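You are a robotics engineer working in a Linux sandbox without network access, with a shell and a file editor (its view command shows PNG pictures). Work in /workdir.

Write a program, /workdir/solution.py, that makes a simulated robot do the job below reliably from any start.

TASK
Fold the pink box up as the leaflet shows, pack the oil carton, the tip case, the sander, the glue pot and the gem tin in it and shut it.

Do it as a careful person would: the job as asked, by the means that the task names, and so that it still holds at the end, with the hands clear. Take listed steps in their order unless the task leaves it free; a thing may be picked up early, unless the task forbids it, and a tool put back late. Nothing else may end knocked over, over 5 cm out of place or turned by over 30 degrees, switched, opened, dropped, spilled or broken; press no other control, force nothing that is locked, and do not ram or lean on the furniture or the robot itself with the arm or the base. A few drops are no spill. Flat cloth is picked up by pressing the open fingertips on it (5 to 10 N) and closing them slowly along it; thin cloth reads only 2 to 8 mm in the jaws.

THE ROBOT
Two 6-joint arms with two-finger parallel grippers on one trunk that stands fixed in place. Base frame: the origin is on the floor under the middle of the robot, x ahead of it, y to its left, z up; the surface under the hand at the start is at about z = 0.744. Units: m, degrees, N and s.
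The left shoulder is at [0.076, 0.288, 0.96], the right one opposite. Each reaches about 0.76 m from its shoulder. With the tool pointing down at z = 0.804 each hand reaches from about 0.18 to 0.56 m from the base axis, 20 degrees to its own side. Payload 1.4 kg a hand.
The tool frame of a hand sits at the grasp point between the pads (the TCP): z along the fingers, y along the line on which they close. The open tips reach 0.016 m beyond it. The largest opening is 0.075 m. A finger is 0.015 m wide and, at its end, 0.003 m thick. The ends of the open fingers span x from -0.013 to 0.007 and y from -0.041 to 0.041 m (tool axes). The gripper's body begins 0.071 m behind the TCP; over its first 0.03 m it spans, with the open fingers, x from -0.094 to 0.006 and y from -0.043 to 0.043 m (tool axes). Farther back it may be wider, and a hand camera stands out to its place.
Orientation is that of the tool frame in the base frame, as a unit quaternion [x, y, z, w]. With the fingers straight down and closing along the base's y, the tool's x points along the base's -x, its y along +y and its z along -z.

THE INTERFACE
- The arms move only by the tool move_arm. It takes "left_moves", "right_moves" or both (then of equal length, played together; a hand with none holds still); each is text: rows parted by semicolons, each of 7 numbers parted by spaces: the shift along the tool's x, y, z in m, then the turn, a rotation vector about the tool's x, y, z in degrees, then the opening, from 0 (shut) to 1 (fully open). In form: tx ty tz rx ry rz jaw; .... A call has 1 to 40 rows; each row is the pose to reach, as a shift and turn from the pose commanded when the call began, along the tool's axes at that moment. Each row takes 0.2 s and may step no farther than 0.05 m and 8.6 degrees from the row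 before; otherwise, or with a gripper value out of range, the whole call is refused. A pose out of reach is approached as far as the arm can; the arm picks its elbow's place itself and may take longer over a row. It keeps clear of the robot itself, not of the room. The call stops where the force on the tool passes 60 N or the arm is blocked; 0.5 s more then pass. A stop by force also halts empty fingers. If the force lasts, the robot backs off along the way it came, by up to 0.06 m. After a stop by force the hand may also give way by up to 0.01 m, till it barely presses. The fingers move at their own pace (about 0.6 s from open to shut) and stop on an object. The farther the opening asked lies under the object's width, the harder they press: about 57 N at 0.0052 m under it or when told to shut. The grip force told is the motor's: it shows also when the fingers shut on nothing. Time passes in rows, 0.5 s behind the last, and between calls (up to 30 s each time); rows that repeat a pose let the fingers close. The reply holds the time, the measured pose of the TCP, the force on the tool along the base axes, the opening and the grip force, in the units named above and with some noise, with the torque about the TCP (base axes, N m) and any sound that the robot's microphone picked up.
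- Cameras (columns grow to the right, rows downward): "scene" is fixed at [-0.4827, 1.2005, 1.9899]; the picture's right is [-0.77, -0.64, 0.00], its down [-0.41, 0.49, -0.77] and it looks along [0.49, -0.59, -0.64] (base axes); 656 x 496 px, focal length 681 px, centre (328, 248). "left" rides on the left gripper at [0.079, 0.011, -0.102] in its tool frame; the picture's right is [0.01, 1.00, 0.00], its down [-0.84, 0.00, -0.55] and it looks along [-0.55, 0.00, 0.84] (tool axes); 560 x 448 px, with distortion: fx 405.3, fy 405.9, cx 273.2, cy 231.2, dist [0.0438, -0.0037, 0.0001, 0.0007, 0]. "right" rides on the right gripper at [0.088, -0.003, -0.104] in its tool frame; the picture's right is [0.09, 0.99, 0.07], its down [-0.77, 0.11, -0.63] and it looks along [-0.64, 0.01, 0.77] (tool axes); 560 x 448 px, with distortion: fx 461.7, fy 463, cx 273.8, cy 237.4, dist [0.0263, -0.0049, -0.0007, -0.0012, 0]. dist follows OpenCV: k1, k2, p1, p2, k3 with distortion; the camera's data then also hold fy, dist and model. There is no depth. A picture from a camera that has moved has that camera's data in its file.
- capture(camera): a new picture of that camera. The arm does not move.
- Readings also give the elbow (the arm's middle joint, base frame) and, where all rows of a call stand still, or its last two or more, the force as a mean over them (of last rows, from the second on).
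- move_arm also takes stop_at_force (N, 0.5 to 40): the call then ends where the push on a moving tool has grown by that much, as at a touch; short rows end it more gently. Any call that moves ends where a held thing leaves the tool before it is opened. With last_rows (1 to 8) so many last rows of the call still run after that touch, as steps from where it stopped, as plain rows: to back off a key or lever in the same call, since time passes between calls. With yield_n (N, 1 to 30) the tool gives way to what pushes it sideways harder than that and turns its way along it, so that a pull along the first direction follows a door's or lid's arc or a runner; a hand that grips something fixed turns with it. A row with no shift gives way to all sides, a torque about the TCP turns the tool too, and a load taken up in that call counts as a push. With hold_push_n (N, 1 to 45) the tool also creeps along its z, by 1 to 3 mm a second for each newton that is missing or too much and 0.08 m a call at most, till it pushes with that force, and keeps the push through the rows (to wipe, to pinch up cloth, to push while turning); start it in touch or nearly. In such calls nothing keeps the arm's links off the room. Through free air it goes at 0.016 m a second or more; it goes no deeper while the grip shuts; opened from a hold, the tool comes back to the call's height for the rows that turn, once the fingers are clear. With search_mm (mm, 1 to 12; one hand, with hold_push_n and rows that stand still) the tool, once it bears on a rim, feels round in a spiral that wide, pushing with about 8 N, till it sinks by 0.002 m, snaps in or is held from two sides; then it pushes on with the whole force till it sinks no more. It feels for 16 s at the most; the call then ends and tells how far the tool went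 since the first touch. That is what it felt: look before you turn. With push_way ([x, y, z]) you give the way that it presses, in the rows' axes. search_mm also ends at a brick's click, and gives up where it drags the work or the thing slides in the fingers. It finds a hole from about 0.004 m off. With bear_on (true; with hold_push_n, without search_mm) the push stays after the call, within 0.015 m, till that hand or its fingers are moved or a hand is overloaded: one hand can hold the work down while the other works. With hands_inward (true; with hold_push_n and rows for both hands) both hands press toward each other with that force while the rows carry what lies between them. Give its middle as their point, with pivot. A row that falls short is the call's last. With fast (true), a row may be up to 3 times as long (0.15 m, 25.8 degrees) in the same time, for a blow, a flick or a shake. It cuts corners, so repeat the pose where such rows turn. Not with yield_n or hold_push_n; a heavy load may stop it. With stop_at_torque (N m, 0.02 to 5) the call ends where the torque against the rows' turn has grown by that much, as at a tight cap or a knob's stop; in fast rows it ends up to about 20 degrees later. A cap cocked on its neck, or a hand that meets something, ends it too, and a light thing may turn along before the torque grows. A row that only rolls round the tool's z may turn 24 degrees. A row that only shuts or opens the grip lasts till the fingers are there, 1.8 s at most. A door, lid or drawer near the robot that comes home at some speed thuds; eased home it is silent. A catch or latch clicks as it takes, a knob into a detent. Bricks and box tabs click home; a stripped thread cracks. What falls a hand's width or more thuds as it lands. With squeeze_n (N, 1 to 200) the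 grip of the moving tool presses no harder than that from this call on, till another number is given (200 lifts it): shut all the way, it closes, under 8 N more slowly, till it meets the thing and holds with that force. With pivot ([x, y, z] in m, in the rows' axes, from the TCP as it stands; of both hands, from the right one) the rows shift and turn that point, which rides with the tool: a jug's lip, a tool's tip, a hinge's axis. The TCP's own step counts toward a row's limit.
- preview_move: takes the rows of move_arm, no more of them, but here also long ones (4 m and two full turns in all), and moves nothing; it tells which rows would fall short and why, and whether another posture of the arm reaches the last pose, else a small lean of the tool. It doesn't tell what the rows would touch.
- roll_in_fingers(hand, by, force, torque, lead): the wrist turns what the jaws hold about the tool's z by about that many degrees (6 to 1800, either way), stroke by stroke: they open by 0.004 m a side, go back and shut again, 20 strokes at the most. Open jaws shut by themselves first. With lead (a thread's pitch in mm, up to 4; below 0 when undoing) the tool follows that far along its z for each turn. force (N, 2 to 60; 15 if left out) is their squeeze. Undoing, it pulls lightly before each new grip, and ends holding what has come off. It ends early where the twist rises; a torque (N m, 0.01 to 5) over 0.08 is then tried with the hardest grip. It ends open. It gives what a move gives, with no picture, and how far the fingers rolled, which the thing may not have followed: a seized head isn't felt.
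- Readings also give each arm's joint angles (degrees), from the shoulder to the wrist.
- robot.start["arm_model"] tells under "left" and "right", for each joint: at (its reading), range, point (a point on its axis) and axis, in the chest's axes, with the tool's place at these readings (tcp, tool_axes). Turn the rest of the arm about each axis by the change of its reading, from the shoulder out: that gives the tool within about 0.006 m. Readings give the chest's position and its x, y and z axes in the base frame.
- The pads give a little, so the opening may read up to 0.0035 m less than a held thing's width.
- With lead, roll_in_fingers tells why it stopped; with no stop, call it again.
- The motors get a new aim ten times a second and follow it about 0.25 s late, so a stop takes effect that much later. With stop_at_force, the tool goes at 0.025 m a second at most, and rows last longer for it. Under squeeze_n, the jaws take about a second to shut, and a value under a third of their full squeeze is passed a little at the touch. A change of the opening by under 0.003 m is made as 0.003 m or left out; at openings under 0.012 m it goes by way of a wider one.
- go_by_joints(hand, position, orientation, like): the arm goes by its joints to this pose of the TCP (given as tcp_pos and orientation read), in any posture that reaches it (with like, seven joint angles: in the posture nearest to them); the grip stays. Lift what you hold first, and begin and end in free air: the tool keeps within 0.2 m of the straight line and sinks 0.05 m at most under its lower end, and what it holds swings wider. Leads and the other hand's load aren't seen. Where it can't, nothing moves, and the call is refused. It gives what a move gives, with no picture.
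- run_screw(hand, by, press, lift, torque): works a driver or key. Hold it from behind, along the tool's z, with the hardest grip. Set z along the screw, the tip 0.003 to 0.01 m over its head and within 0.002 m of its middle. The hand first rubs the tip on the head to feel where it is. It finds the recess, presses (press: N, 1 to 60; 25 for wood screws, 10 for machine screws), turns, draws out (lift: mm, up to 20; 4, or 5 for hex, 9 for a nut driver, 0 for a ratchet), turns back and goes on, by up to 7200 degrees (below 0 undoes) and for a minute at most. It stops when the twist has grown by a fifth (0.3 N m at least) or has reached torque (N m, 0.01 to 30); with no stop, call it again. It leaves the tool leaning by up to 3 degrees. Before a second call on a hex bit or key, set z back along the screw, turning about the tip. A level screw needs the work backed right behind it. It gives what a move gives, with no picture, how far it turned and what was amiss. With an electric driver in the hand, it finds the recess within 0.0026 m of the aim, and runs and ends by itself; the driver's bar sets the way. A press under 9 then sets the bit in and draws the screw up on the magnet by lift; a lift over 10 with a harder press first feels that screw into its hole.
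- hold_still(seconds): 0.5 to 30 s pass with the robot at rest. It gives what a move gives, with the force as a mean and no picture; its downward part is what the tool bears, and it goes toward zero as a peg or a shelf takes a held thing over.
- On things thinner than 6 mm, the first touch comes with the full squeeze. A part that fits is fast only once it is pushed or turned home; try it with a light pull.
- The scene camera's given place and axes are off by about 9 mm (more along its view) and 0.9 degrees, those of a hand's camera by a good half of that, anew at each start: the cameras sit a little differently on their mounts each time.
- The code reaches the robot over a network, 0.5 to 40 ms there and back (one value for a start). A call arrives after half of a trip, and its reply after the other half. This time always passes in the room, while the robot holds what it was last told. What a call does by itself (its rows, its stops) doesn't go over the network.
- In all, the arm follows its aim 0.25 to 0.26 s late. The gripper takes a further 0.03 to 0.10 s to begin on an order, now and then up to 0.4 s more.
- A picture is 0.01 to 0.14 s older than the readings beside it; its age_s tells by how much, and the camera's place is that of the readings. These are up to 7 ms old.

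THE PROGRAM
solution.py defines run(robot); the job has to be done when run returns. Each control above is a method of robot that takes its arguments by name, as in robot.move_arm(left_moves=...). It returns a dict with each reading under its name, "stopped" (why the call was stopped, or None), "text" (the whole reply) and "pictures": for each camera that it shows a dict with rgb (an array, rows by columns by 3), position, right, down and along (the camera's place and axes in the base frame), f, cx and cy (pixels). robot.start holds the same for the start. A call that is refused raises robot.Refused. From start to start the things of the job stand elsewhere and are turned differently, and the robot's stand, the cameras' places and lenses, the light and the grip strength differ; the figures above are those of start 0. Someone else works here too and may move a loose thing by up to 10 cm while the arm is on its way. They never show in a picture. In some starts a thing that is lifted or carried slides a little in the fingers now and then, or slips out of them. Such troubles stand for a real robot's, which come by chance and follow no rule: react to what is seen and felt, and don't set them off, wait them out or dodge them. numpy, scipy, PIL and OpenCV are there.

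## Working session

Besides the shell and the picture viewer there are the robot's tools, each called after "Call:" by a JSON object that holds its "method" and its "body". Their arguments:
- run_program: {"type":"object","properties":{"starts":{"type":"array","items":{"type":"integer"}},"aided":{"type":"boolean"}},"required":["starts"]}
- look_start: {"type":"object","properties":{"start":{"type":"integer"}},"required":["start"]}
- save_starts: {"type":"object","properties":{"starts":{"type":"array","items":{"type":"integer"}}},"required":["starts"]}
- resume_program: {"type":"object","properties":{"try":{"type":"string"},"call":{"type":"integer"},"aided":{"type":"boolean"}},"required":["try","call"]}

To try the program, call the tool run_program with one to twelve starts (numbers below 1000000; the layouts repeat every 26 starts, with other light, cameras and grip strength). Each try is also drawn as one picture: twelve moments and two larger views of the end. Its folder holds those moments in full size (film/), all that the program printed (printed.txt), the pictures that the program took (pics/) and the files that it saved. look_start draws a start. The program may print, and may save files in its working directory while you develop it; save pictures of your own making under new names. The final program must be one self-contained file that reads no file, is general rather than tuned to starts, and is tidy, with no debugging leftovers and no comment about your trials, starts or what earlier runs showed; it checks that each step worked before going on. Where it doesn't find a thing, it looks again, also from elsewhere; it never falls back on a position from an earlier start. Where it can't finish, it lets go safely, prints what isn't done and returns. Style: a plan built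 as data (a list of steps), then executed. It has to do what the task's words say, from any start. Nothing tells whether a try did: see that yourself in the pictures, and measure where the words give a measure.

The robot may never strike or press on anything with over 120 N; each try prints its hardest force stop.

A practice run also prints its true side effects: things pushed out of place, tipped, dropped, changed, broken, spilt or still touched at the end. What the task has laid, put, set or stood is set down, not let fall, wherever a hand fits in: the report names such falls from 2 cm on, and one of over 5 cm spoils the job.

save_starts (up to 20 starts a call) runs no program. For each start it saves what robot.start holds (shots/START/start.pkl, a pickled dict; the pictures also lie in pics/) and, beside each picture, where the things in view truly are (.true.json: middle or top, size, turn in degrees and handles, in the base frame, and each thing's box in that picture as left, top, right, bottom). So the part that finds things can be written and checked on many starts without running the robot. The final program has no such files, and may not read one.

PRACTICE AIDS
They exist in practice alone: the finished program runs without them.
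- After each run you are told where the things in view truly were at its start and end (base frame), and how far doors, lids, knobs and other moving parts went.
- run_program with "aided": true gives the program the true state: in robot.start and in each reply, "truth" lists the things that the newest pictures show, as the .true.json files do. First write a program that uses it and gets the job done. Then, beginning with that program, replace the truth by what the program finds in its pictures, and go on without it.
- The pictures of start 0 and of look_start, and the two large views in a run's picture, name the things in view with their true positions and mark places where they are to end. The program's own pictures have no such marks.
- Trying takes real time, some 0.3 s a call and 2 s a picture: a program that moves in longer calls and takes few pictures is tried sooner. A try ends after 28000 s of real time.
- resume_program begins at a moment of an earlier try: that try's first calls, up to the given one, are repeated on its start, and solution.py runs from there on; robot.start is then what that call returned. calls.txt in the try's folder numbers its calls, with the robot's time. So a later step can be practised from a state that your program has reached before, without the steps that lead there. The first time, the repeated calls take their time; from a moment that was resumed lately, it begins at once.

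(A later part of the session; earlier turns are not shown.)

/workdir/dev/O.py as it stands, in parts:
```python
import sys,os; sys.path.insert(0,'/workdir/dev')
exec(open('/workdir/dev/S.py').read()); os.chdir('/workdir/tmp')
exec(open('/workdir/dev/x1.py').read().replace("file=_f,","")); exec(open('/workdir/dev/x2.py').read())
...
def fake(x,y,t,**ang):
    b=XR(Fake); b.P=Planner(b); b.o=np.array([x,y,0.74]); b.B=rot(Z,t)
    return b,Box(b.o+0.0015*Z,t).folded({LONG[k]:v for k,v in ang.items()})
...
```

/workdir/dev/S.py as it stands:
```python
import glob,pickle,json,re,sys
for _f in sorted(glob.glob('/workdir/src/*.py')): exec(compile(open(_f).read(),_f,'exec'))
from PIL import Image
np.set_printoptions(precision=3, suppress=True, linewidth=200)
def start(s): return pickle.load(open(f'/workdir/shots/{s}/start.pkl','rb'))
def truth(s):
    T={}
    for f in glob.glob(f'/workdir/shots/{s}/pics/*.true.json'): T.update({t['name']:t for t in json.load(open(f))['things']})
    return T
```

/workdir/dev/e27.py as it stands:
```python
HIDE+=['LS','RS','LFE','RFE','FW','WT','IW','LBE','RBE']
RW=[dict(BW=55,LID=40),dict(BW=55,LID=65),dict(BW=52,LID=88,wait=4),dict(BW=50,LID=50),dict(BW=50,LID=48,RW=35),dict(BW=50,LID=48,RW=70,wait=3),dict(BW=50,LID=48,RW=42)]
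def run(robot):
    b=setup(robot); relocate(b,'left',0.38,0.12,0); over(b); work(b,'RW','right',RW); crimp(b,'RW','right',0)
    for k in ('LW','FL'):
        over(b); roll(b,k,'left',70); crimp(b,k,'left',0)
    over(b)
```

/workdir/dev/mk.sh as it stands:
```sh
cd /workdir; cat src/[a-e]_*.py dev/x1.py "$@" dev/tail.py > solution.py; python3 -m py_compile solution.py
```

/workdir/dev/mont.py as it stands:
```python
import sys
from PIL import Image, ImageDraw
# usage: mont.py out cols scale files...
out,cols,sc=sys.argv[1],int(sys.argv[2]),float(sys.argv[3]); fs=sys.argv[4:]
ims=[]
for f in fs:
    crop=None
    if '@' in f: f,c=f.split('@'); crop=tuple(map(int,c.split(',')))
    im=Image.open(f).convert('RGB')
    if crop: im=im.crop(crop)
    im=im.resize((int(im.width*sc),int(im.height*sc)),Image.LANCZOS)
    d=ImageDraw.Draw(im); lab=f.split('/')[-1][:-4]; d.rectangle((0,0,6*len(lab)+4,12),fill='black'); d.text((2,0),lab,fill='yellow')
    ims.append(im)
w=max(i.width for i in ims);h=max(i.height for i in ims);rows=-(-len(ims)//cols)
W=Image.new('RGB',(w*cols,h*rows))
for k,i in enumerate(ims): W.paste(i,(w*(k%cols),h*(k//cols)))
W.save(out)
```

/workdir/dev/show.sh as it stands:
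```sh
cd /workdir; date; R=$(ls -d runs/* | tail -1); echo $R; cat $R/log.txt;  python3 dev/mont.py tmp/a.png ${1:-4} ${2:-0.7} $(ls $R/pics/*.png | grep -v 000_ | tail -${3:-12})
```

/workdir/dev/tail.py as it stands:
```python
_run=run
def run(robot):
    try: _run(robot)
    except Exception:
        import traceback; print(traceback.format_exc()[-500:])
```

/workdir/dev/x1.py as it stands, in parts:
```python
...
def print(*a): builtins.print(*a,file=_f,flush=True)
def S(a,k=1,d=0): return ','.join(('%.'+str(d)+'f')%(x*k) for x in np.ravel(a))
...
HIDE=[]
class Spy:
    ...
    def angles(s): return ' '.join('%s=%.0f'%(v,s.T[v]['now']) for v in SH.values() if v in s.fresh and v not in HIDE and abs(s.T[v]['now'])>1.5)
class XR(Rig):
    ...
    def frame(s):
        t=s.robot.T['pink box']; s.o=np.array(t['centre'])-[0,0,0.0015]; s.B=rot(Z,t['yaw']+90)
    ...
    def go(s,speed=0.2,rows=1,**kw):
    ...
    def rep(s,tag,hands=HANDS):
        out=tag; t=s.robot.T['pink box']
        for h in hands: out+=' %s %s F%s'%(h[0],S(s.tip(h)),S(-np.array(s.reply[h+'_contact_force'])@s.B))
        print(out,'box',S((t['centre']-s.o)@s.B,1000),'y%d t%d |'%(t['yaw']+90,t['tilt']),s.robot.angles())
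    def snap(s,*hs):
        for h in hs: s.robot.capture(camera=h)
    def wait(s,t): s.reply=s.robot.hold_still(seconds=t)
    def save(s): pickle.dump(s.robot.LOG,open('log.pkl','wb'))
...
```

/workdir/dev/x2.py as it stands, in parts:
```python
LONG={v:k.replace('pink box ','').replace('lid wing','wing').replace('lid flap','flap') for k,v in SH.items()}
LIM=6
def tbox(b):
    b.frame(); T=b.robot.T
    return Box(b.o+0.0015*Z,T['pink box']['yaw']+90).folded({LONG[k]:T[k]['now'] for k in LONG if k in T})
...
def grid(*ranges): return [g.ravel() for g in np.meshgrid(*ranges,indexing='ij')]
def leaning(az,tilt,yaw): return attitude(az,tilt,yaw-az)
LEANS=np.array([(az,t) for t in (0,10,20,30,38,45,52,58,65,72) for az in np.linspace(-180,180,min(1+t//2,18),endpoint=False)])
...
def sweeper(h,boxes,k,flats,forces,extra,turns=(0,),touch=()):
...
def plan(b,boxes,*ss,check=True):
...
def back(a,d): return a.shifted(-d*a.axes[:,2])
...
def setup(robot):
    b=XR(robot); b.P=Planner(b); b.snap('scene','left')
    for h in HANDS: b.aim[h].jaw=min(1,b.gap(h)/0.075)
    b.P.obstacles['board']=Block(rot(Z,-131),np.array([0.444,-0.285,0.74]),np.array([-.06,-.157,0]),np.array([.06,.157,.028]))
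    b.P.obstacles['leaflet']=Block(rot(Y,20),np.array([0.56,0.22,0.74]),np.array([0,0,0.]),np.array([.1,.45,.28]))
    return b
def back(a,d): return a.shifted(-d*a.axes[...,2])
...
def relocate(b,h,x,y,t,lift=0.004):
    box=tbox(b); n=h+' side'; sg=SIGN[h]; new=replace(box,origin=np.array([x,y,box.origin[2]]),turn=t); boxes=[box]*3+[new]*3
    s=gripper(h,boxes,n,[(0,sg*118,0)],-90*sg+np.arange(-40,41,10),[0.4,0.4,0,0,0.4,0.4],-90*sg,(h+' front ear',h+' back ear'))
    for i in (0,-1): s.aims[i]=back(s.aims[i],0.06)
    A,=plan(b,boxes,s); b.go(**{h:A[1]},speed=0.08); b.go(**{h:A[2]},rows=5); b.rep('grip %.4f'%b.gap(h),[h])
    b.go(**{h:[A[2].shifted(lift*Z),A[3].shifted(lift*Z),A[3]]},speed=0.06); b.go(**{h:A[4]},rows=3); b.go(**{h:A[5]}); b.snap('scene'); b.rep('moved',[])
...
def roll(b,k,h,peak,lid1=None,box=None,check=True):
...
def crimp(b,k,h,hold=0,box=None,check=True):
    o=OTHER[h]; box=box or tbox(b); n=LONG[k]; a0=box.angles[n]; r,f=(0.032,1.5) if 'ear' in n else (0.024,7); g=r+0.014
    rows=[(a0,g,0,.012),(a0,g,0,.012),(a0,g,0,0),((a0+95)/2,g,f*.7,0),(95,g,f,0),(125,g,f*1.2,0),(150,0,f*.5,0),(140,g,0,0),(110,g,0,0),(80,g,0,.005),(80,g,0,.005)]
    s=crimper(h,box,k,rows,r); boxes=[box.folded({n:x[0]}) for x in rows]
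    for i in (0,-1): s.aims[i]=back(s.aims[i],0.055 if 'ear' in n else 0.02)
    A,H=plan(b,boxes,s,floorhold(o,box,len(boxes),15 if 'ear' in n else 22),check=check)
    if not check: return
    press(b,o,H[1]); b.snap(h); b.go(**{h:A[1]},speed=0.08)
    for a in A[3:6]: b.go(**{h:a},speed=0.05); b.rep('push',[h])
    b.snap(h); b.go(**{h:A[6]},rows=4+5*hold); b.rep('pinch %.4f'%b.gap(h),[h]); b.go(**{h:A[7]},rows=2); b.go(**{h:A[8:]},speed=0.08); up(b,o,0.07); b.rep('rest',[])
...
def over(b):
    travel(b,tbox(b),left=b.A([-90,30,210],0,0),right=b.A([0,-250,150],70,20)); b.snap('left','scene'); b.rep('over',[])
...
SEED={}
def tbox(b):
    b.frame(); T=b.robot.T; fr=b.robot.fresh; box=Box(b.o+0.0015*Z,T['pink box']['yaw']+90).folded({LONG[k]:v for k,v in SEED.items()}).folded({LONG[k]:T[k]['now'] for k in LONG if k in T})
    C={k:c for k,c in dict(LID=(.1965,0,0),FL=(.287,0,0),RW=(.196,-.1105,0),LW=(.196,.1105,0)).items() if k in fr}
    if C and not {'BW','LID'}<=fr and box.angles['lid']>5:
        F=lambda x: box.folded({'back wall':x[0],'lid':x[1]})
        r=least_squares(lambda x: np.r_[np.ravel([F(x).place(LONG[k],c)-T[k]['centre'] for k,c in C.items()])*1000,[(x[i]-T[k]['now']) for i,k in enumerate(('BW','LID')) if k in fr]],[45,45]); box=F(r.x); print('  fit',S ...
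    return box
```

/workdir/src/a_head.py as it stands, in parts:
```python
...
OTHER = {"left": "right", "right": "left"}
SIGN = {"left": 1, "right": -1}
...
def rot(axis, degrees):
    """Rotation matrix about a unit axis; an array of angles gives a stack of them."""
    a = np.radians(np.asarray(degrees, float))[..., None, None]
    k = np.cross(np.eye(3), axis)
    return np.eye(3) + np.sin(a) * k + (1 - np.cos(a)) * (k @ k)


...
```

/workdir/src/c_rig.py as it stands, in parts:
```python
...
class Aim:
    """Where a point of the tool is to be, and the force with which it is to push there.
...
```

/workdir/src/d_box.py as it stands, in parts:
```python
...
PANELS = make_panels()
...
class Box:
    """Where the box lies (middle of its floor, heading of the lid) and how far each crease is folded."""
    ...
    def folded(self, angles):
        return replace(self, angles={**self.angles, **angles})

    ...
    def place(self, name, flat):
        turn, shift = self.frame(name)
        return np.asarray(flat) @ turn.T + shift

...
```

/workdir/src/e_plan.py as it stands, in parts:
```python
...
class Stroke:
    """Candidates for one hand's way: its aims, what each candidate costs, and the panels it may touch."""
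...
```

```bash
cd /workdir; cat >> dev/x2.py <<'EOF'

_grips=grips
def grips(k):
    if k in('LW','RW'): return [(238,(1 if k[0]=='L' else -1)*118,0)],180,40
    return _grips(k)
EOF
cat > tmp/o4.py <<'EOF'
exec(open('/workdir/dev/O.py').read())
LIM=1000
F=dict(LS=90,RS=90,LFE=90,RFE=90,LBE=90,RBE=90,FW=90,WT=90,IW=90)
for pose,bw in (((.385,.129,6),38),((.32,.129,6),38),((.32,.06,0),48),((.32,.2,0),48)):
  b,box=fake(*pose,**F,BW=bw,LID=43); builtins.print(pose)
  for k,h in (('LW','left'),('RW','left'),('RW','right')):
    builtins.print(k,'roll',end=' '); roll(b,k,h,125,box=box,check=False)
    builtins.print(k,'crimp',end=' '); crimp(b,k,h,box=box.folded({LONG[k]:70}),check=False)
EOF
python3 tmp/o4.py | cut -c1-110
```

```text
(0.385, 0.129, 6)
LW roll plan 47.98 (2.0s) l at 132,118,143 z -0.1,-0.7,-0.8 x -0.2,0.8,-0.6 r at 0,-30,3 z -0.2,0.5,-0.9 x -0.
    left room -14 J4 @0 clear 8 ball24 @6 body 77 @1
    right room 27 J0 @0 clear 17 ball26 @1 body 84 @0
    gap 26 @6
LW crimp plan 1.06 (1.9s) l at 133,120,143 z -0.1,-0.7,-0.8 x 0.2,-0.8,0.6 r at -40,0,3 z 0.1,0.2,-1.0 x -0.9,
    left room 2 J4 @0 clear 7 ball17 @6 body 73 @10
    right room 17 J0 @0 clear 12 ball6 @1 body 70 @0
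    gap 79 @5
RW roll plan 188.58 (1.8s) l at 132,-118,143 z -0.2,-0.0,-1.0 x 0.1,-1.0,-0.0 r at 40,30,3 z 0.6,0.2,-0.8 x -0
    left room -89 J0 @10 clear -18 ball31 @5 body 83 @0
    right room 9 J6 @0 clear 18 ball30 @1 body 53 @0
    gap 17 @7
RW crimp plan 26.66 (1.8s) l at 133,-146,143 z -0.1,-0.7,-0.8 x -0.2,0.8,-0.6 r at 0,0,3 z 0.2,0.3,-0.9 x -1.0
    left room -19 J0 @0 clear -22 ball37 @1 body 73 @6
    right room 36 J0 @0 clear 28 ball30 @8 body 76 @0
    gap 33 @0
RW roll plan 81.50 (1.8s) r at 132,-118,143 z -0.2,0.6,-0.8 x -0.0,-0.8,-0.6 l at -0,30,3 z 0.1,-0.2,-1.0 x -1
    right room -59 J0 @6 clear 14 ball11 @7 body 70 @3
    left room 49 J4 @0 clear 17 ball11 @1 body 76 @1
    gap 32 @7
RW crimp plan 26.03 (1.7s) r at 133,-120,143 z -0.2,0.6,-0.8 x 0.0,0.8,0.6 l at -0,60,3 z 0.0,0.0,-1.0 x -0.0,
    right room -25 J0 @7 clear 11 ball4 @6 body 96 @10
    left room 42 J4 @0 clear 25 ball19 @1 body 76 @1
    gap 61 @7
(0.32, 0.129, 6)
LW roll plan 1.60 (1.6s) l at 132,118,143 z -0.1,-0.5,-0.9 x -0.2,0.9,-0.5 r at -40,0,3 z -0.4,0.6,-0.7 x -0.6
    left room 2 J4 @0 clear 1 ball21 @6 body 74 @10
    right room 46 J5 @0 clear 17 ball26 @1 body 77 @0
    gap 39 @6
LW crimp plan 0.27 (1.7s) l at 133,120,143 z -0.1,-0.7,-0.8 x 0.2,-0.8,0.6 r at 0,0,3 z 0.0,0.0,-1.0 x -0.9,0.
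RW roll plan 107.86 (1.8s) l at 132,-118,143 z -0.2,-0.0,-1.0 x 0.1,-1.0,-0.0 r at -0,30,3 z 0.4,0.6,-0.7 x -0
    left room -43 J0 @10 clear -10 ball10 @6 body 74 @1
    right room 61 J6 @0 clear 22 ball26 @1 body 23 @0
    gap 35 @0
RW crimp plan 9.75 (1.7s) l at 133,-138,143 z -0.1,-0.5,-0.9 x -0.2,0.9,-0.5 r at -40,-30,3 z 0.1,0.2,-1.0 x -
    left room 19 J4 @0 clear -22 ball37 @1 body 69 @10
    right room 40 J4 @0 clear 12 ball6 @1 body 30 @0
    gap 41 @0
RW roll plan 39.89 (1.6s) r at 132,-118,143 z -0.2,0.6,-0.8 x -0.0,-0.8,-0.6 l at -0,60,3 z -0.1,-0.3,-0.9 x -
    right room -28 J0 @6 clear 13 ball11 @6 body 71 @1
    left room 44 J4 @0 clear 10 ball22 @1 body 87 @1
    gap 35 @6
RW crimp plan 2.12 (1.8s) r at 133,-121,143 z -0.2,0.5,-0.9 x -0.0,0.9,0.5 l at -40,-30,3 z 0.0,0.0,-1.0 x -0.
    right room 1 J6 @6 clear 3 ball4 @6 body 69 @10
    left room 45 J4 @0 clear 17 ball6 @1 body 41 @1
    gap 46 @5
(0.32, 0.06, 0)
LW roll plan 0.58 (1.8s) l at 107,118,150 z 0.0,-0.6,-0.8 x 0.0,0.8,-0.6 r at -40,0,3 z -0.1,0.6,-0.8 x -0.5,-
LW crimp plan 0.27 (1.7s) l at 108,120,150 z 0.0,-0.6,-0.8 x -0.0,-0.8,0.6 r at -40,-60,3 z 0.0,0.0,-1.0 x -0.
RW roll plan 69.58 (1.6s) l at 107,-118,150 z 0.0,0.0,-1.0 x 0.0,-1.0,-0.0 r at 40,30,3 z 0.6,0.2,-0.8 x -0.5,
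    left room -31 J0 @10 clear -11 ball10 @5 body 78 @1
    right room 8 J6 @0 clear 15 ball30 @1 body 47 @1
    gap 13 @5
RW crimp plan 6.48 (1.6s) l at 108,-132,150 z 0.0,-0.3,-0.9 x 0.0,0.9,-0.3 r at 0,-30,3 z 0.2,0.3,-0.9 x -0.5,
    left room 9 J0 @0 clear -6 ball6 @6 body 76 @7
    right room 61 J4 @0 clear 23 ball27 @1 body 56 @1
    gap 39 @6
RW roll plan 0.57 (1.6s) r at 107,-118,150 z 0.0,0.6,-0.8 x 0.0,-0.8,-0.6 l at 0,0,3 z 0.2,-0.5,-0.9 x -1.0,-0
RW crimp plan 0.94 (1.6s) r at 108,-120,150 z 0.0,0.6,-0.8 x -0.0,0.8,0.6 l at 0,60,3 z 0.0,0.0,-1.0 x -0.0,1.
(0.32, 0.2, 0)
LW roll plan 1.28 (1.7s) l at 107,118,150 z 0.0,-0.5,-0.9 x 0.0,0.9,-0.5 r at 0,0,3 z -0.1,0.6,-0.8 x -0.0,-0.
    left room 6 J4 @0 clear 1 ball21 @6 body 42 @10
    right room 40 J0 @0 clear 19 ball36 @1 body 51 @0
    gap 23 @6
LW crimp plan 0.29 (1.7s) l at 108,120,150 z 0.0,-0.6,-0.8 x -0.0,-0.8,0.6 r at -40,-60,3 z -0.1,0.2,-1.0 x -0
RW roll plan 12.65 (1.7s) l at 107,-118,150 z 0.0,0.0,-1.0 x 0.0,-1.0,-0.0 r at 0,30,3 z 0.4,0.6,-0.7 x -0.9,0
    left room 2 J6 @0 clear -11 ball10 @5 body 75 @6
    right room 58 J6 @0 clear 18 ball36 @1 body 26 @0
    gap 21 @4
RW crimp plan 6.42 (1.7s) l at 108,-122,150 z 0.0,0.0,-1.0 x -0.0,1.0,0.0 r at 0,-30,3 z 0.0,0.3,-0.9 x 0.0,-0
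    left room 10 J4 @0 clear -6 ball6 @6 body 74 @1
    right room 28 J0 @0 clear 30 ball27 @1 body 38 @0
    gap 33 @0
RW roll plan 66.87 (1.8s) r at 107,-118,150 z 0.0,0.3,-0.9 x 0.0,-0.9,-0.3 l at 0,30,3 z 0.2,0.0,-1.0 x -0.5,-
    right room -46 J0 @6 clear -3 ball11 @7 body 64 @10
    left room 32 J3 @1 clear 10 ball11 @1 body 73 @1
    gap 44 @6
RW crimp plan 6.57 (1.7s) r at 108,-121,150 z 0.0,0.5,-0.9 x 0.0,-0.9,-0.5 l at 0,60,3 z 0.2,0.0,-1.0 x -0.0,1
    right room 15 J0 @7 clear -6 ball21 @6 body 77 @0
    left room 30 J3 @1 clear 22 ball26 @1 body 61 @1
    gap 48 @6
```

```bash
cd /workdir; cat > tmp/lay.py <<'EOF'
exec(open('/workdir/dev/S.py').read())
print(list(truth(0)))
im=np.full((4*330,7*260,3),255,np.uint8)
for s in range(26):
    T=truth(s); ox,oy=(s%7)*260,(s//7)*330
    P=lambda p: (int(ox+130-(p[1]-.05)*260),int(oy+310-p[0]*340*260/340))
    b=T['pink box']; box=Box(np.array(b['centre']),b['yaw']+90)
    for k in PANELS: cv2.polylines(im,[np.array([P(p) for p in box.place(k,PANELS[k].outline)])],True,(255,0,200),1)
    for n,t in T.items():
        if 'pink' in n or 'size' not in t: continue
        c=np.array(t.get('centre',t.get('top'))); R=rot(Z,t.get('yaw',0)); sz=np.array(t['size'])/2
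        if sz[0]>0.4: continue
        cv2.polylines(im,[np.array([P(c+R@(sz*[a,d,0])) for a,d in ((1,1),(1,-1),(-1,-1),(-1,1))])],True,(0,0,200) if 'board' in n else (0,120,0),1)
    for p in ((.06,.3),(.06,-.3),(.32,0)): cv2.circle(im,P(p),3,(0,0,0),-1)
    cv2.putText(im,str(s),(ox+120,oy+310),0,.6,(0,0,0),1)
Image.fromarray(im).save('tmp/a.png')
EOF
python3 tmp/lay.py
```

```text
['pink box', 'oil carton', 'pink box inside', 'tip case', 'sander', 'glue pot', 'gem tin', 'pink box right front ear', 'pink box front wall', 'pink box right side', 'kit goods board', 'pink box wall top', 'pink box inner wall', 'pink box right back ear', 'pink box back wall', 'pink box left front ear']
```

View /workdir/tmp/a.png

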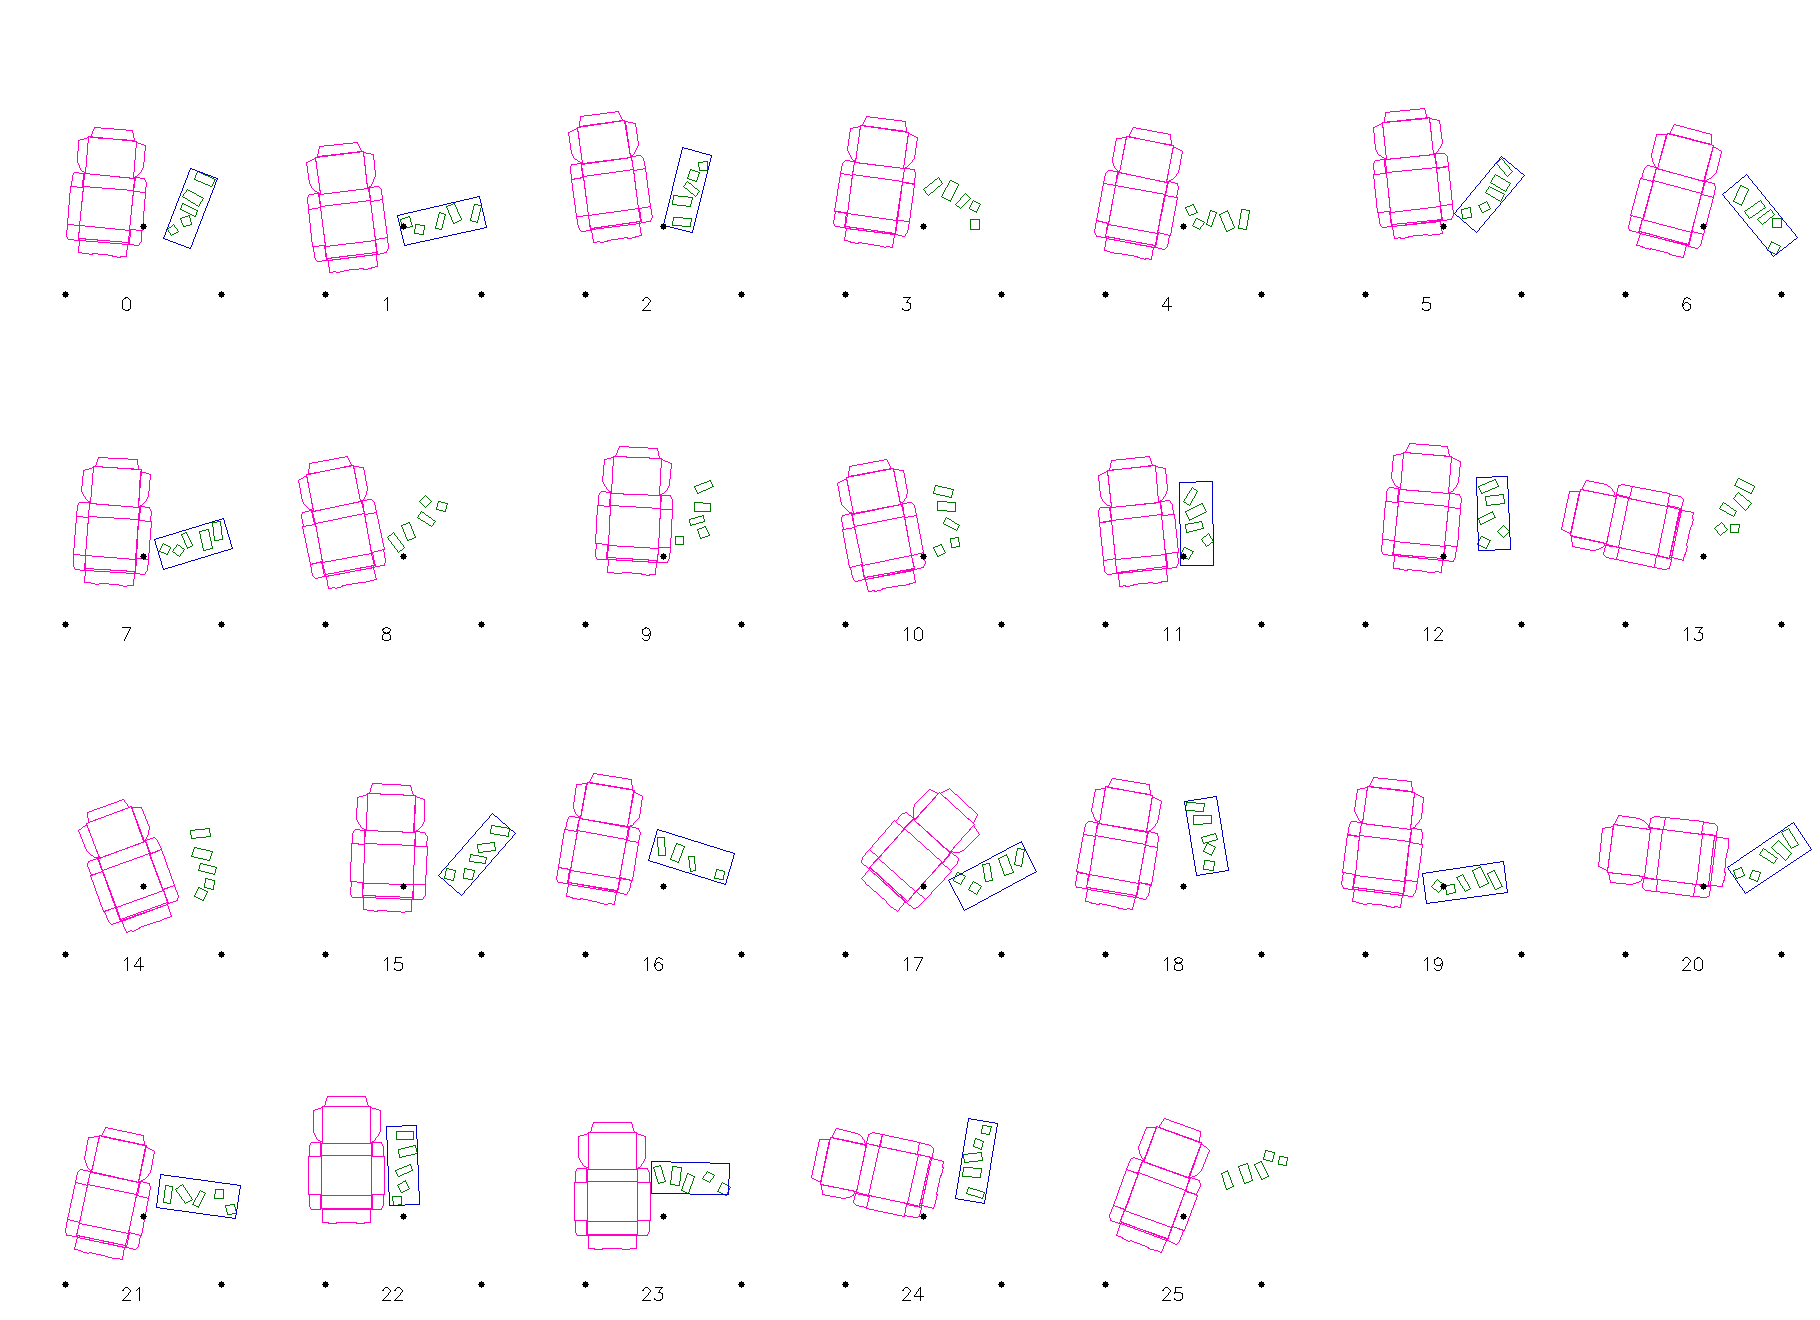

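```bash
cd /workdir; cat >> dev/x2.py <<'EOF'
def shut(b,h='left',box=None,check=True,u=160):
    o=OTHER[h]; box=box or tbox(b); bw,l,fl=(box.angles[k] for k in('back wall','lid','flap'))
    rows=[(bw,l,fl,0)]*3+[((bw+90)/2,l,fl,4),(90,l,fl,8),(92,55,fl,10),(92,68,fl,12),(92,68,fl,12),(92,68,fl,12),(92,68,85,12),(92,68,104,12),(92,82,104,14),(92,82,90,14),(92,90,90,16),(92,90,90,16),(92,92,90,16),(92,90,90,0),(92,90,90,0)]
    boxes=[box.folded({'back wall':x[0],'lid':x[1],'flap':x[2]}) for x in rows]
    s=sweeper(h,boxes,'lid',[(u,SIGN[h]*v,0) for v in (20,45)],[x[3] for x in rows],[.02,.02]+[0]*14+[.02,.02],(0,-30,30),('back wall','left wing','right wing','left side','right side','left back ear','right back ear'))
    for i in (0,-1): s.aims[i]=back(s.aims[i],0.05)
    l_,yaw=grid(range(len(LEANS)),range(-180,180,20)); az,tilt=LEANS[l_].T; ax=leaning(az,tilt,yaw); B=rot(Z,box.turn); W=lambda *p: box.place('floor',np.array(p)/1000)
    Fp=lambda i,f,e=0: (boxes[i].place('flap',[.284,0,-.004-e]),boxes[i].frame('flap')[0][:,2]*f)
    pts=[(W(-110,0,70),0*Z),(W(-92,0,25),0*Z)]+[(W(-82,0,25),B[:,0]*f) for f in (0,2,3,2,0)]+[Fp(7,0,.025),Fp(8,0),Fp(9,7),Fp(10,12),Fp(11,12),Fp(12,0,.02),(W(-90,0,85),0*Z),(W(-52,0,70),0*Z),(W(-52,0,48),-20*Z),(W(-52,0,70),0*Z),(W(-110,0,110),0*Z)]
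    g=Stroke(o,[Aim(p+0*ax[:,0],ax,0,f) for p,f in pts],((ax[:,:,2]-B@[.75,0,-.66])**2).sum(1)+(1-abs(ax[:,:,0]@B[:,1]))*.5,('flap','lid','front wall','wall top','inner wall','left front ear','right front ear'))
    A,G=plan(b,boxes,s,g,check=check)
    if not check: return
    for i in range(1,len(A)):
        b.go(**{h:A[i],o:G[i]},speed=0.06,rows=4)
        if i>2: b.snap('scene',o); b.rep('%d'%i,[h])
    b.wait(5); b.snap('scene'); b.rep('rest',[])
EOF
cat > tmp/o4.py <<'EOF'
exec(open('/workdir/dev/O.py').read())
LIM=1000
F=dict(LS=90,RS=90,LFE=90,RFE=90,LBE=90,RBE=90,FW=90,WT=90,IW=90,LW=90,RW=90,FL=63)
for pose in ((.32,.06,0),(.4,.06,0),(.4,.06,30),(.4,.2,0),(.4,.2,30),(.4,.2,60),(.4,.1,60)):
  b,box=fake(*pose,**F,BW=40,LID=43); builtins.print(pose,end=' '); shut(b,box=box,check=False)
EOF
python3 tmp/o4.py | cut -c1-150
```

```text
(0.32, 0.06, 0) plan 7.67 (3.5s) l at 147,45,64 z -0.2,-0.9,-0.4 x -0.9,-0.1,0.5 r at -92,0,26 z 0.4,0.4,-0.9 x -0.1,-0.9,-0.4
    left room 8 J4 @0 clear 6 ball9 @2 body 76 @16
    right room 52 J3 @1 clear -12 ball26 @5 body -7 @17
    gap 84 @16
(0.4, 0.06, 0) plan 1.54 (3.6s) l at 158,45,62 z 0.2,-0.9,-0.3 x -1.0,-0.2,0.2 r at -92,0,26 z 0.7,0.2,-0.7 x -0.3,-0.8,-0.5
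    left room 17 J5 @17 clear 2 ball22 @2 body 76 @17
    right room 55 J5 @0 clear 11 ball28 @5 body 13 @1
    gap 57 @14
(0.4, 0.06, 30) plan 0.21 (3.2s) l at 147,45,64 z 0.1,-0.8,-0.6 x -0.8,-0.5,0.4 r at -92,-0,26 z 0.5,0.5,-0.7 x -0.5,0.8,0.1
(0.4, 0.2, 0) plan 6.23 (3.1s) l at 171,45,61 z 0.1,-0.8,-0.6 x -0.2,-0.6,0.7 r at -92,0,26 z 0.4,0.7,-0.6 x 0.3,-0.7,-0.6
    left room 9 J0 @0 clear -0 ball27 @3 body 70 @15
    right room 64 J4 @1 clear -1 ball22 @6 body 1 @0
    gap 95 @16
(0.4, 0.2, 30) plan 0.64 (3.2s) l at 147,45,64 z 0.1,-0.7,-0.7 x -0.8,-0.5,0.4 r at -92,0,26 z 0.4,0.7,-0.6 x 0.3,-0.7,-0.6
(0.4, 0.2, 60) plan 0.08 (3.5s) l at 146,45,64 z 0.1,-0.7,-0.7 x -0.8,-0.5,0.4 r at -92,-0,26 z 0.4,0.7,-0.6 x -0.9,0.4,-0.1
(0.4, 0.1, 60) plan 0.04 (3.3s) l at 144,20,64 z 0.2,-0.9,-0.4 x -1.0,-0.1,-0.2 r at -92,-0,26 z 0.4,0.7,-0.6 x -0.9,0.4,-0.1
```

```bash
cd /workdir; sed -i "s/back(s.aims\[i\],0.055 if 'ear' in n else 0.02)/back(s.aims[i],0.05)/" dev/x2.py
cat > dev/e29.py <<'EOF'
HIDE+=['LS','RS','LFE','RFE','FW','WT','IW','LBE','RBE']
SEED.update(LS=90,RS=90,LFE=90,RFE=90,LBE=90,RBE=90,FW=90,WT=90,IW=90,BW=37,LID=44,RW=90,LW=63,FL=63)
def run(robot):
    b=setup(robot)
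    relocate(b,'left',.32,.07,0)
    roll(b,'LW','left',135); over(b); crimp(b,'LW','left',2); over(b)
    relocate(b,'right',.41,.11,50); b.snap('scene','left','right'); b.rep('end',[])
EOF
bash dev/mk.sh dev/x2.py dev/e29.py
```

```text
(no output)
```

Call:
{"method": "resume_program", "body": {"try": "065", "call": 454, "aided": true}}

```text
refused: try: one of 056_start15, 057_start15, 058_start15, 059_start15, 060_start15, 061_start15, 062_start15, 063_start15, 064_start15, 065_start15, 066_start15, 067_start15
```

```bash
cd /workdir; bash dev/show.sh 4 0.6 12 | cut -c1-170; tail -1 $(ls -d runs/* | tail -1)/calls.txt | cut -c1-80
```

```text
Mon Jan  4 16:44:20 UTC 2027
runs/067_start15
  fit 39,41 2.4
plan 1.59 (2.3s) l at 124,123,101 z -0.0,-0.8,-0.6 x 0.2,-0.6,0.8 r at 0,-60,3 z 0.0,0.0,-1.0 x 0.5,-0.9,0.0
push g48 l 113,99,107 F-2,-2,1 box 0,0,1 y6 t0 | BW=47 LID=48 LW=66
push g48 l 116,96,109 F-8,-7,2 box 1,-1,1 y6 t0 | BW=48 LID=48 LW=67
push g44 l 119,84,111 F-5,-6,0 box 5,-6,1 y2 t0 | BW=50 LID=48 LW=70
push g27 l 116,80,114 F-5,-5,0 box 6,-6,1 y2 t0 | BW=50 LID=49 LW=65
push g18 l 113,80,110 F0,-3,-1 box 6,-6,1 y2 t0 | BW=49 LID=49 LW=63
pinch 0.0000 l 116,73,103 F2,-0,-1 box 6,-6,1 y2 t0 | BW=46 LID=48 LW=63
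rest box 5,-7,1 y2 t0 | BW=37 LID=44 LW=63
plan 12.39 (2.2s) l at 125,123,100 z -0.1,-0.8,-0.6 x 0.1,-0.6,0.8 r at -40,-0,3 z 0.2,0.0,-1.0 x -1.0,0.0,-0.2
n
    try: _run(robot)
         ~~~~^^^^^^^
  File "solution.py", line 841, in run
    crimp2(b,'LW','left',3,fwd=.009) or crimp2(b,'LW','left',3,fwd=.016)
                                        ~~~~~~^^^^^^^^^^^^^^^^^^^^^^^^^^
  File "solution.py", line 818, in crimp2
    A,H=plan(b,boxes,s,floorhold(o,box,len(boxes),22),check=check)
        ~~~~^^^^^^^^^^^^^^^^^^^^^^^^^^^^^^^^^^^^^^^^^^^^^^^^^^^^^^
  File "solution.py", line 621, in plan
    raise Failed('no plan')
<run_path>.Failed: no plan

478 702.3 s capture
```

Call:
{"method": "resume_program", "body": {"try": "065_start15", "call": 454, "aided": true}}

```text
start 15: the program ran to its end; ended at 684 s after 10 calls; force stops 0; side effects: none; picture: runs/068_start15/film.png
truly, at the start (base frame, m): pink box middle [0.407, 0.054, 0.741], turned -92.0 degrees; oil carton middle [0.534, -0.373, 0.757], turned 80.0 degrees; pink box inside top [0.409, 0.054, 0.742], turned -92.0 degrees; tip case middle [0.472, -0.321, 0.756], turned 96.0 degrees; sander middle [0.426, -0.288, 0.757], turned 80.0 degrees; glue pot middle [0.368, -0.253, 0.757], turned 171.0 degrees; gem tin middle [0.367, -0.18, 0.758], turned -13.0 degrees; pink box wall top middle [0.279, 0.059, 0.741], turned to -0.0 degrees (shut 90.0, open 0.0); pink box inner wall middle [0.252, 0.06, 0.741], turned to 0.0 degrees (shut 90.0, open 0.0); pink box front wall middle [0.307, 0.058, 0.741], turned to -0.0 degrees (shut 90.0, open 0.0); pink box right front ear middle [0.301, -0.063, 0.741], turned to -0.0 degrees (shut 90.0, open 0.0); kit goods board middle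 [0.444, -0.285, 0.744], turned -131.0 degrees; pink box right side middle [0.403, -0.066, 0.741], turned to 0.0 degrees (shut 90.0, open 0.0); pink box left front ear middle [0.309, 0.178, 0.741], turned to -0.0 degrees (shut 90.0, open 0.0); pink box left side middle [0.412, 0.175, 0.741], turned to 0.0 degrees (shut 90.0, open 0.0); pink box back wall middle [0.508, 0.051, 0.741], turned to -0.0 degrees (shut 90.0, open 0.0)
truly, at the end (base frame, m): pink box middle [0.322, 0.077, 0.741], turned -89.0 degrees; oil carton middle [0.534, -0.373, 0.757], turned 80.0 degrees; pink box inside top [0.324, 0.077, 0.742], turned -89.0 degrees; tip case middle [0.472, -0.321, 0.756], turned 96.0 degrees; sander middle [0.426, -0.288, 0.757], turned 80.0 degrees; glue pot middle [0.368, -0.253, 0.757], turned 171.0 degrees; gem tin middle [0.367, -0.18, 0.758], turned -13.0 degrees; pink box left side middle [0.32, 0.173, 0.765], turned to 91.0 degrees (shut 90.0, open 0.0); pink box left back ear middle [0.394, 0.147, 0.764], turned to 89.5 degrees (shut 90.0, open 0.0); pink box wall top middle [0.248, 0.075, 0.789], turned to 88.3 degrees (shut 90.0, open 0.0); pink box inner wall middle [0.252, 0.075, 0.765], turned to 90.8 degrees (shut 90.0, open 0.0); pink box left lid wing middle [0.431, 0.179, 0.846], turned to 62.9 degrees (shut 90.0, open 0.0); pink box right lid wing middle [0.433, -0.013, 0.846], turned to 90.4 degrees (shut 90.0, open 0.0); pink box front wall middle [0.245, 0.075, 0.765], turned to 89.4 degrees (shut 90.0, open 0.0); pink box back wall middle [0.418, 0.079, 0.755], turned to 36.9 degrees (shut 90.0, open 0.0); pink box lid middle [0.449, 0.079, 0.84], turned to 43.4 degrees (shut 90.0, open 0.0)
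truly, parts that move: pink box wall top turns from 90 (shut) to 0 (open) degrees: -0 at the start, -0 to 88.3 on the way, 88.3 at the end; pink box inner wall turns from 90 (shut) to 0 (open) degrees: 0 at the start, 0 to 90.8 on the way, 90.8 at the end; pink box front wall turns from 90 (shut) to 0 (open) degrees: -0 at the start, -0 to 89.4 on the way, 89.4 at the end; pink box right front ear turns from 90 (shut) to 0 (open) degrees: -0 at the start, -0 to -0 on the way, -0 at the end; pink box right side turns from 90 (shut) to 0 (open) degrees: 0 at the start, 0 to 89.7 on the way, 89.7 at the end; pink box left front ear turns from 90 (shut) to 0 (open) degrees: -0 at the start, -0 to -0 on the way, -0 at the end; pink box left side turns from 90 (shut) to 0 (open) degrees: 0 at the start, 0 to 91 on the way, 91 at the end; pink box back wall turns from 90 (shut) to 0 (open) degrees: -0 at the start, -0 to 37.4 on the way, 36.9 at the end
```

```bash
cd /workdir; bash dev/show.sh 4 0.6 12 | cut -c1-170; tail -1 $(ls -d runs/* | tail -1)/calls.txt | cut -c1-80
```

```text
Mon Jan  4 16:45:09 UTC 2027
runs/068_start15
  fit 39,41 2.4
plan 0.12 (0.0s) l at -0,96,23 z 0.2,0.0,-1.0 x -1.0,-0.1,-0.2
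grip 0.0022 l -0,98,22 F-1,1,-1 box 1,2,2 y6 t1 | BW=37 LID=44 LW=63
moved box -68,-45,1 y1 t0 | BW=37 LID=43 LW=63 RW=90
plan 8.94 (1.4s) l at 112,104,146 z -0.0,-0.1,-1.0 x -0.9,0.4,-0.0 r at 40,-30,3 z 0.5,0.2,-0.9 x 0.0,-1.0,-0.2
recent call last):
  File "solution.py", line 864, in run
    try: _run(robot)
         ~~~~^^^^^^^
  File "solution.py", line 860, in run
    roll(b,'LW','left',135); over(b); crimp(b,'LW','left',2); over(b)
    ~~~~^^^^^^^^^^^^^^^^^^^
  File "solution.py", line 759, in roll
    A,H=plan(b,boxes,s,floorhold(o,box,len(boxes)),check=check)
        ~~~~^^^^^^^^^^^^^^^^^^^^^^^^^^^^^^^^^^^^^^^^^^^^^^^^^^^
  File "solution.py", line 621, in plan
    raise Failed('no plan')
<run_path>.Failed: no plan

464 684.4 s capture
```

```bash
cd /workdir; cat > dev/e29.py <<'EOF'
HIDE+=['LS','RS','LFE','RFE','FW','WT','IW','LBE','RBE']
SEED.update(LS=90,RS=90,LFE=90,RFE=90,LBE=90,RBE=90,FW=90,WT=90,IW=90,BW=50,LID=43,RW=38)
def run(robot):
    b=setup(robot)
    relocate(b,'left',.315,.04,0)
    for k,h in (('LW','left'),('RW','right')):
        roll(b,k,h,130); b.snap('scene'); crimp(b,k,h,2); over(b)
    relocate(b,'left',.39,.11,5); over(b); roll(b,'FL','right',115,30); over(b)
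    relocate(b,'right',.41,.11,50); b.snap('scene','left','right'); b.rep('end',[])
EOF
cat > tmp/o4.py <<'EOF'
exec(open('/workdir/dev/O.py').read())
LIM=1000
F=dict(LS=90,RS=90,LFE=90,RFE=90,LBE=90,RBE=90,FW=90,WT=90,IW=90,BW=50,LID=43)
b,box=fake(.317,.047,0,**F)
for k,h in (('LW','left'),('RW','right')):
    builtins.print(k,'roll',end=' '); roll(b,k,h,130,box=box,check=False)
    builtins.print(k,'crimp',end=' '); crimp(b,k,h,box=box.folded({LONG[k]:75}),check=False); box=box.folded({LONG[k]:90})
b,box=fake(.39,.11,5,**F,LW=90,RW=90)
roll(b,'FL','right',115,40,box=box,check=False)
EOF
python3 tmp/o4.py | cut -c1-110; grep -n "roll(b,'FL'" dev/e27.py
```

```text
LW roll plan 0.93 (1.5s) l at 102,118,151 z 0.0,-0.6,-0.8 x 0.0,0.8,-0.6 r at 0,0,3 z 0.1,0.6,-0.8 x -0.5,-0.7
LW crimp plan 0.27 (1.4s) l at 101,118,151 z 0.0,-0.6,-0.8 x -0.0,-0.8,0.6 r at -40,-60,3 z 0.0,0.0,-1.0 x -0.
RW roll plan 1.21 (1.5s) r at 102,-118,151 z 0.0,0.6,-0.8 x 0.0,-0.8,-0.6 l at -40,0,3 z 0.0,-0.5,-0.9 x -0.9,
    right room 24 J4 @6 clear 7 ball11 @6 body 50 @10
    left room 44 J3 @1 clear 16 ball19 @1 body 34 @0
    gap 8 @6
RW crimp plan 0.59 (1.6s) r at 101,-118,151 z 0.0,0.6,-0.8 x -0.0,0.8,0.6 l at 0,60,3 z 0.0,0.0,-1.0 x -0.0,1.
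plan 0.65 (1.6s) r at 100,0,194 z -0.0,0.8,-0.6 x 0.1,-0.6,-0.8 l at 0,0,3 z 0.1,-0.6,-0.8 x 0.5,0.7,-0.5
```

```bash
cd /workdir; sed -i 's/115,30/115,40/' dev/e29.py; bash dev/mk.sh dev/x2.py dev/e29.py
```

```text
(no output)
```

Call:
{"method": "resume_program", "body": {"try": "064_start15", "call": 331, "aided": true}}

```text
start 15: the program ran to its end; ended at 678 s after 115 calls; force stops 0; side effects: none; picture: runs/069_start15/film.png
truly, at the start (base frame, m): pink box middle [0.407, 0.054, 0.741], turned -92.0 degrees; oil carton middle [0.534, -0.373, 0.757], turned 80.0 degrees; pink box inside top [0.409, 0.054, 0.742], turned -92.0 degrees; tip case middle [0.472, -0.321, 0.756], turned 96.0 degrees; sander middle [0.426, -0.288, 0.757], turned 80.0 degrees; glue pot middle [0.368, -0.253, 0.757], turned 171.0 degrees; gem tin middle [0.367, -0.18, 0.758], turned -13.0 degrees; pink box wall top middle [0.279, 0.059, 0.741], turned to -0.0 degrees (shut 90.0, open 0.0); pink box inner wall middle [0.252, 0.06, 0.741], turned to 0.0 degrees (shut 90.0, open 0.0); pink box front wall middle [0.307, 0.058, 0.741], turned to -0.0 degrees (shut 90.0, open 0.0); pink box right front ear middle [0.301, -0.063, 0.741], turned to -0.0 degrees (shut 90.0, open 0.0); kit goods board middle [0.444, -0.285, 0.744], turned -131.0 degrees; pink box right side middle [0.403, -0.066, 0.741], turned to 0.0 degrees (shut 90.0, open 0.0); pink box left front ear middle [0.309, 0.178, 0.741], turned to -0.0 degrees (shut 90.0, open 0.0); pink box left side middle [0.412, 0.175, 0.741], turned to 0.0 degrees (shut 90.0, open 0.0); pink box back wall middle [0.508, 0.051, 0.741], turned to -0.0 degrees (shut 90.0, open 0.0)
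truly, at the end (base frame, m): pink box middle [0.412, 0.11, 0.741], turned -39.0 degrees; oil carton middle [0.534, -0.373, 0.757], turned 80.0 degrees; pink box inside top [0.413, 0.111, 0.742], turned -39.0 degrees; tip case middle [0.472, -0.321, 0.756], turned 96.0 degrees; sander middle [0.426, -0.288, 0.757], turned 80.0 degrees; glue pot middle [0.368, -0.253, 0.757], turned 171.0 degrees; gem tin middle [0.367, -0.18, 0.758], turned -13.0 degrees; pink box right side middle [0.486, 0.05, 0.765], turned to 91.6 degrees (shut 90.0, open 0.0); pink box right front ear middle [0.417, 0.011, 0.764], turned to 89.6 degrees (shut 90.0, open 0.0); pink box wall top middle [0.365, 0.053, 0.789], turned to 88.3 degrees (shut 90.0, open 0.0); pink box inner wall middle [0.368, 0.056, 0.765], turned to 90.8 degrees (shut 90.0, open 0.0); pink box right back ear middle [0.51, 0.123, 0.764], turned to 93.2 degrees (shut 90.0, open 0.0); pink box right lid wing middle [0.548, 0.125, 0.849], turned to 73.9 degrees (shut 90.0, open 0.0); pink box front wall middle [0.363, 0.05, 0.765], turned to 89.4 degrees (shut 90.0, open 0.0); pink box lid middle [0.484, 0.2, 0.845], turned to 43.3 degrees (shut 90.0, open 0.0); pink box back wall middle [0.471, 0.183, 0.757], turned to 43.8 degrees (shut 90.0, open 0.0)
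truly, parts that move: pink box wall top turns from 90 (shut) to 0 (open) degrees: -0 at the start, -0 to 88.4 on the way, 88.3 at the end; pink box inner wall turns from 90 (shut) to 0 (open) degrees: 0 at the start, 0 to 90.8 on the way, 90.8 at the end; pink box front wall turns from 90 (shut) to 0 (open) degrees: -0 at the start, -0 to 89.4 on the way, 89.4 at the end; pink box right front ear turns from 90 (shut) to 0 (open) degrees: -0 at the start, -0 to 89.6 on the way, 89.6 at the end; pink box right side turns from 90 (shut) to 0 (open) degrees: 0 at the start, 0 to 91.6 on the way, 91.6 at the end; pink box left front ear turns from 90 (shut) to 0 (open) degrees: -0 at the start, -0 to 89.6 on the way, 89.6 at the end; pink box left side turns from 90 (shut) to 0 (open) degrees: 0 at the start, 0 to 91 on the way, 90.6 at the end; pink box back wall turns from 90 (shut) to 0 (open) degrees: -0 at the start, -0 to 52.4 on the way, 43.8 at the end
```

```bash
cd /workdir; bash dev/show.sh 4 0.6 12 | cut -c1-170; tail -1 $(ls -d runs/* | tail -1)/calls.txt | cut -c1-80
```

```text
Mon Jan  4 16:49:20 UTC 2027
runs/069_start15
  fit 50,42 3.7
plan 1.81 (0.1s) l at 0,96,23 z 0.2,0.0,-1.0 x -1.0,-0.0,-0.2
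grip 0.0022 l 7,93,25 F-1,1,-0 box 4,-2,3 y2 t1 | BW=39 RW=38
moved box -71,-75,1 y1 t0 | LID=41 RW=38 FL=2
  fit 40,40 5.7
plan 1.02 (1.7s) l at 133,118,144 z -0.1,-0.6,-0.8 x -0.1,0.8,-0.6 r at 0,0,3 z -0.1,0.6,-0.8 x -0.5,-0.7,-0.5
rolled 0.0019 l 120,72,154 F1,-0,-1 box 0,0,1 y1 t0 | BW=35 LID=43 LW=129 FL=2
rest box 0,0,1 y1 t0 | BW=37 LID=43 LW=74
plan 0.27 (1.6s) l at 136,119,141 z -0.1,-0.6,-0.8 x 0.1,-0.8,0.6 r at 0,0,3 z 0.0,0.0,-1.0 x -0.0,-1.0,0.0
push l 132,93,152 F-5,-4,0 box 0,0,1 y1 t0 | BW=37 LW=86 FL=2
push l 130,84,155 F-1,-2,0 box 0,0,1 y1 t0 | BW=37 LW=100 FL=2
push l 134,59,159 F-9,-2,1 box 0,0,1 y1 t0 | BW=37 LW=74 FL=2
pinch 0.0108 l 129,61,155 F-2,2,0 box 0,0,1 y1 t0 | BW=34 LW=68 FL=2
rest box 0,0,1 y1 t0 | BW=36 LID=42 LW=59
over box 0,0,1 y1 t0 | RW=38 FL=2
  fit 39,38 3.0
plan 1.95 (1.7s) r at 122,-113,146 z 0.2,0.5,-0.8 x -0.6,-0.6,-0.5 l at 0,0,3 z 0.0,-0.5,-0.9 x -0.9,0.4,-0.2
rolled 0.0022 r 113,-74,146 F3,4,0 box 1,-0,1 y2 t0 | BW=40 LID=40 RW=129 FL=2
rest box 1,-0,1 y2 t0 | BW=41 LID=38 RW=74
plan 0.28 (1.4s) r at 133,-118,145 z -0.2,0.6,-0.8 x 0.1,0.8,0.6 l at 0,30,3 z 0.0,0.0,-1.0 x -0.0,1.0,0.0
push r 125,-88,155 F7,2,1 box 0,0,1 y2 t0 | BW=50 LID=43 RW=74 FL=2
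push r 124,-76,161 F-4,0,1 box 0,0,1 y2 t0 | BW=51 LID=44 RW=74 FL=2
push r 128,-60,165 F-3,-1,-1 box 0,0,1 y2 t0 | BW=50 LID=44 RW=74 FL=2
pinch 0.0000 r 127,-66,153 F4,-0,1 box 0,0,1 y2 t0 | BW=50 LID=44 RW=74 FL=2
rest box 0,0,1 y2 t0 | BW=50 LID=44 LW=59 RW=74
over box 0,0,1 y2 t0 | LID=44 LW=59 RW=74 FL=2
  fit 51,42 8.6
plan 4.81 (0.0s) l at -0,96,23 z 0.3,0.0,-0.9 x -0.9,-0.0,-0.3
grip 0.0022 l -1,95,23 F-4,2,-1 box 0,4,1 y2 t0 | BW=50 LID=44 LW=59
moved box 75,64,1 y5 t0 | BW=49 LID=44 LW=59 FL=2
over box 0,0,1 y5 t0 | LW=59 RW=74 FL=2
  fit 52,40 5.7
plan 0.93 (1.6s) r at 100,-0,196 z -0.0,0.8,-0.6 x 0.1,-0.6,-0.8 l at 40,30,3 z 0.5,-0.5,-0.7 x -0.3,0.7,-0.7
rolled 0.0022 r 191,-1,145 F4,2,-2 box 7,-3,1 y5 t0 | BW=23 LID=35 RW=74 FL=110
rest box 7,-3,1 y5 t0 | BW=45 LID=44 LW=59 RW=74 FL=63
over box 0,0,1 y5 t0 | LW=59 RW=74 FL=63
  fit 48,40 5.3
plan 0.06 (0.0s) r at 0,-97,23 z 0.3,0.0,-0.9 x -0.9,-0.1,-0.3
grip 0.0022 r 2,-95,25 F-0,0,0 box -3,0,1 y7 t0 | BW=44 LID=43 RW=74
moved box 17,-1,1 y51 t0 | BW=44 LID=43 RW=74 FL=63
end box 17,-1,1 y51 t0 | BW=44 LID=43 RW=74
446 677.7 s capture
```

```bash
cd /workdir; ls runs/069_start15/pics/*.png | xargs -n1 basename | tr '\n' ' '; P=runs/069_start15/pics; python3 dev/mont.py tmp/a.png 3 0.8 $(ls $P/*_left.png $P/*_right.png | sort | grep -v 000_ | sed -n '2,4p;6,8p')
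```

```text
386_scene.png 387_scene.png 388_left.png 396_scene.png 402_left.png 412_scene.png 418_left.png 423_left.png 430_left.png 431_scene.png 437_right.png 446_scene.png 452_right.png 457_right.png 463_left.png 464_scene.png 472_scene.png 474_left.png 475_scene.png 481_right.png 492_left.png 493_scene.png 501_scene.png 502_scene.png 503_left.png 504_right.png 
```

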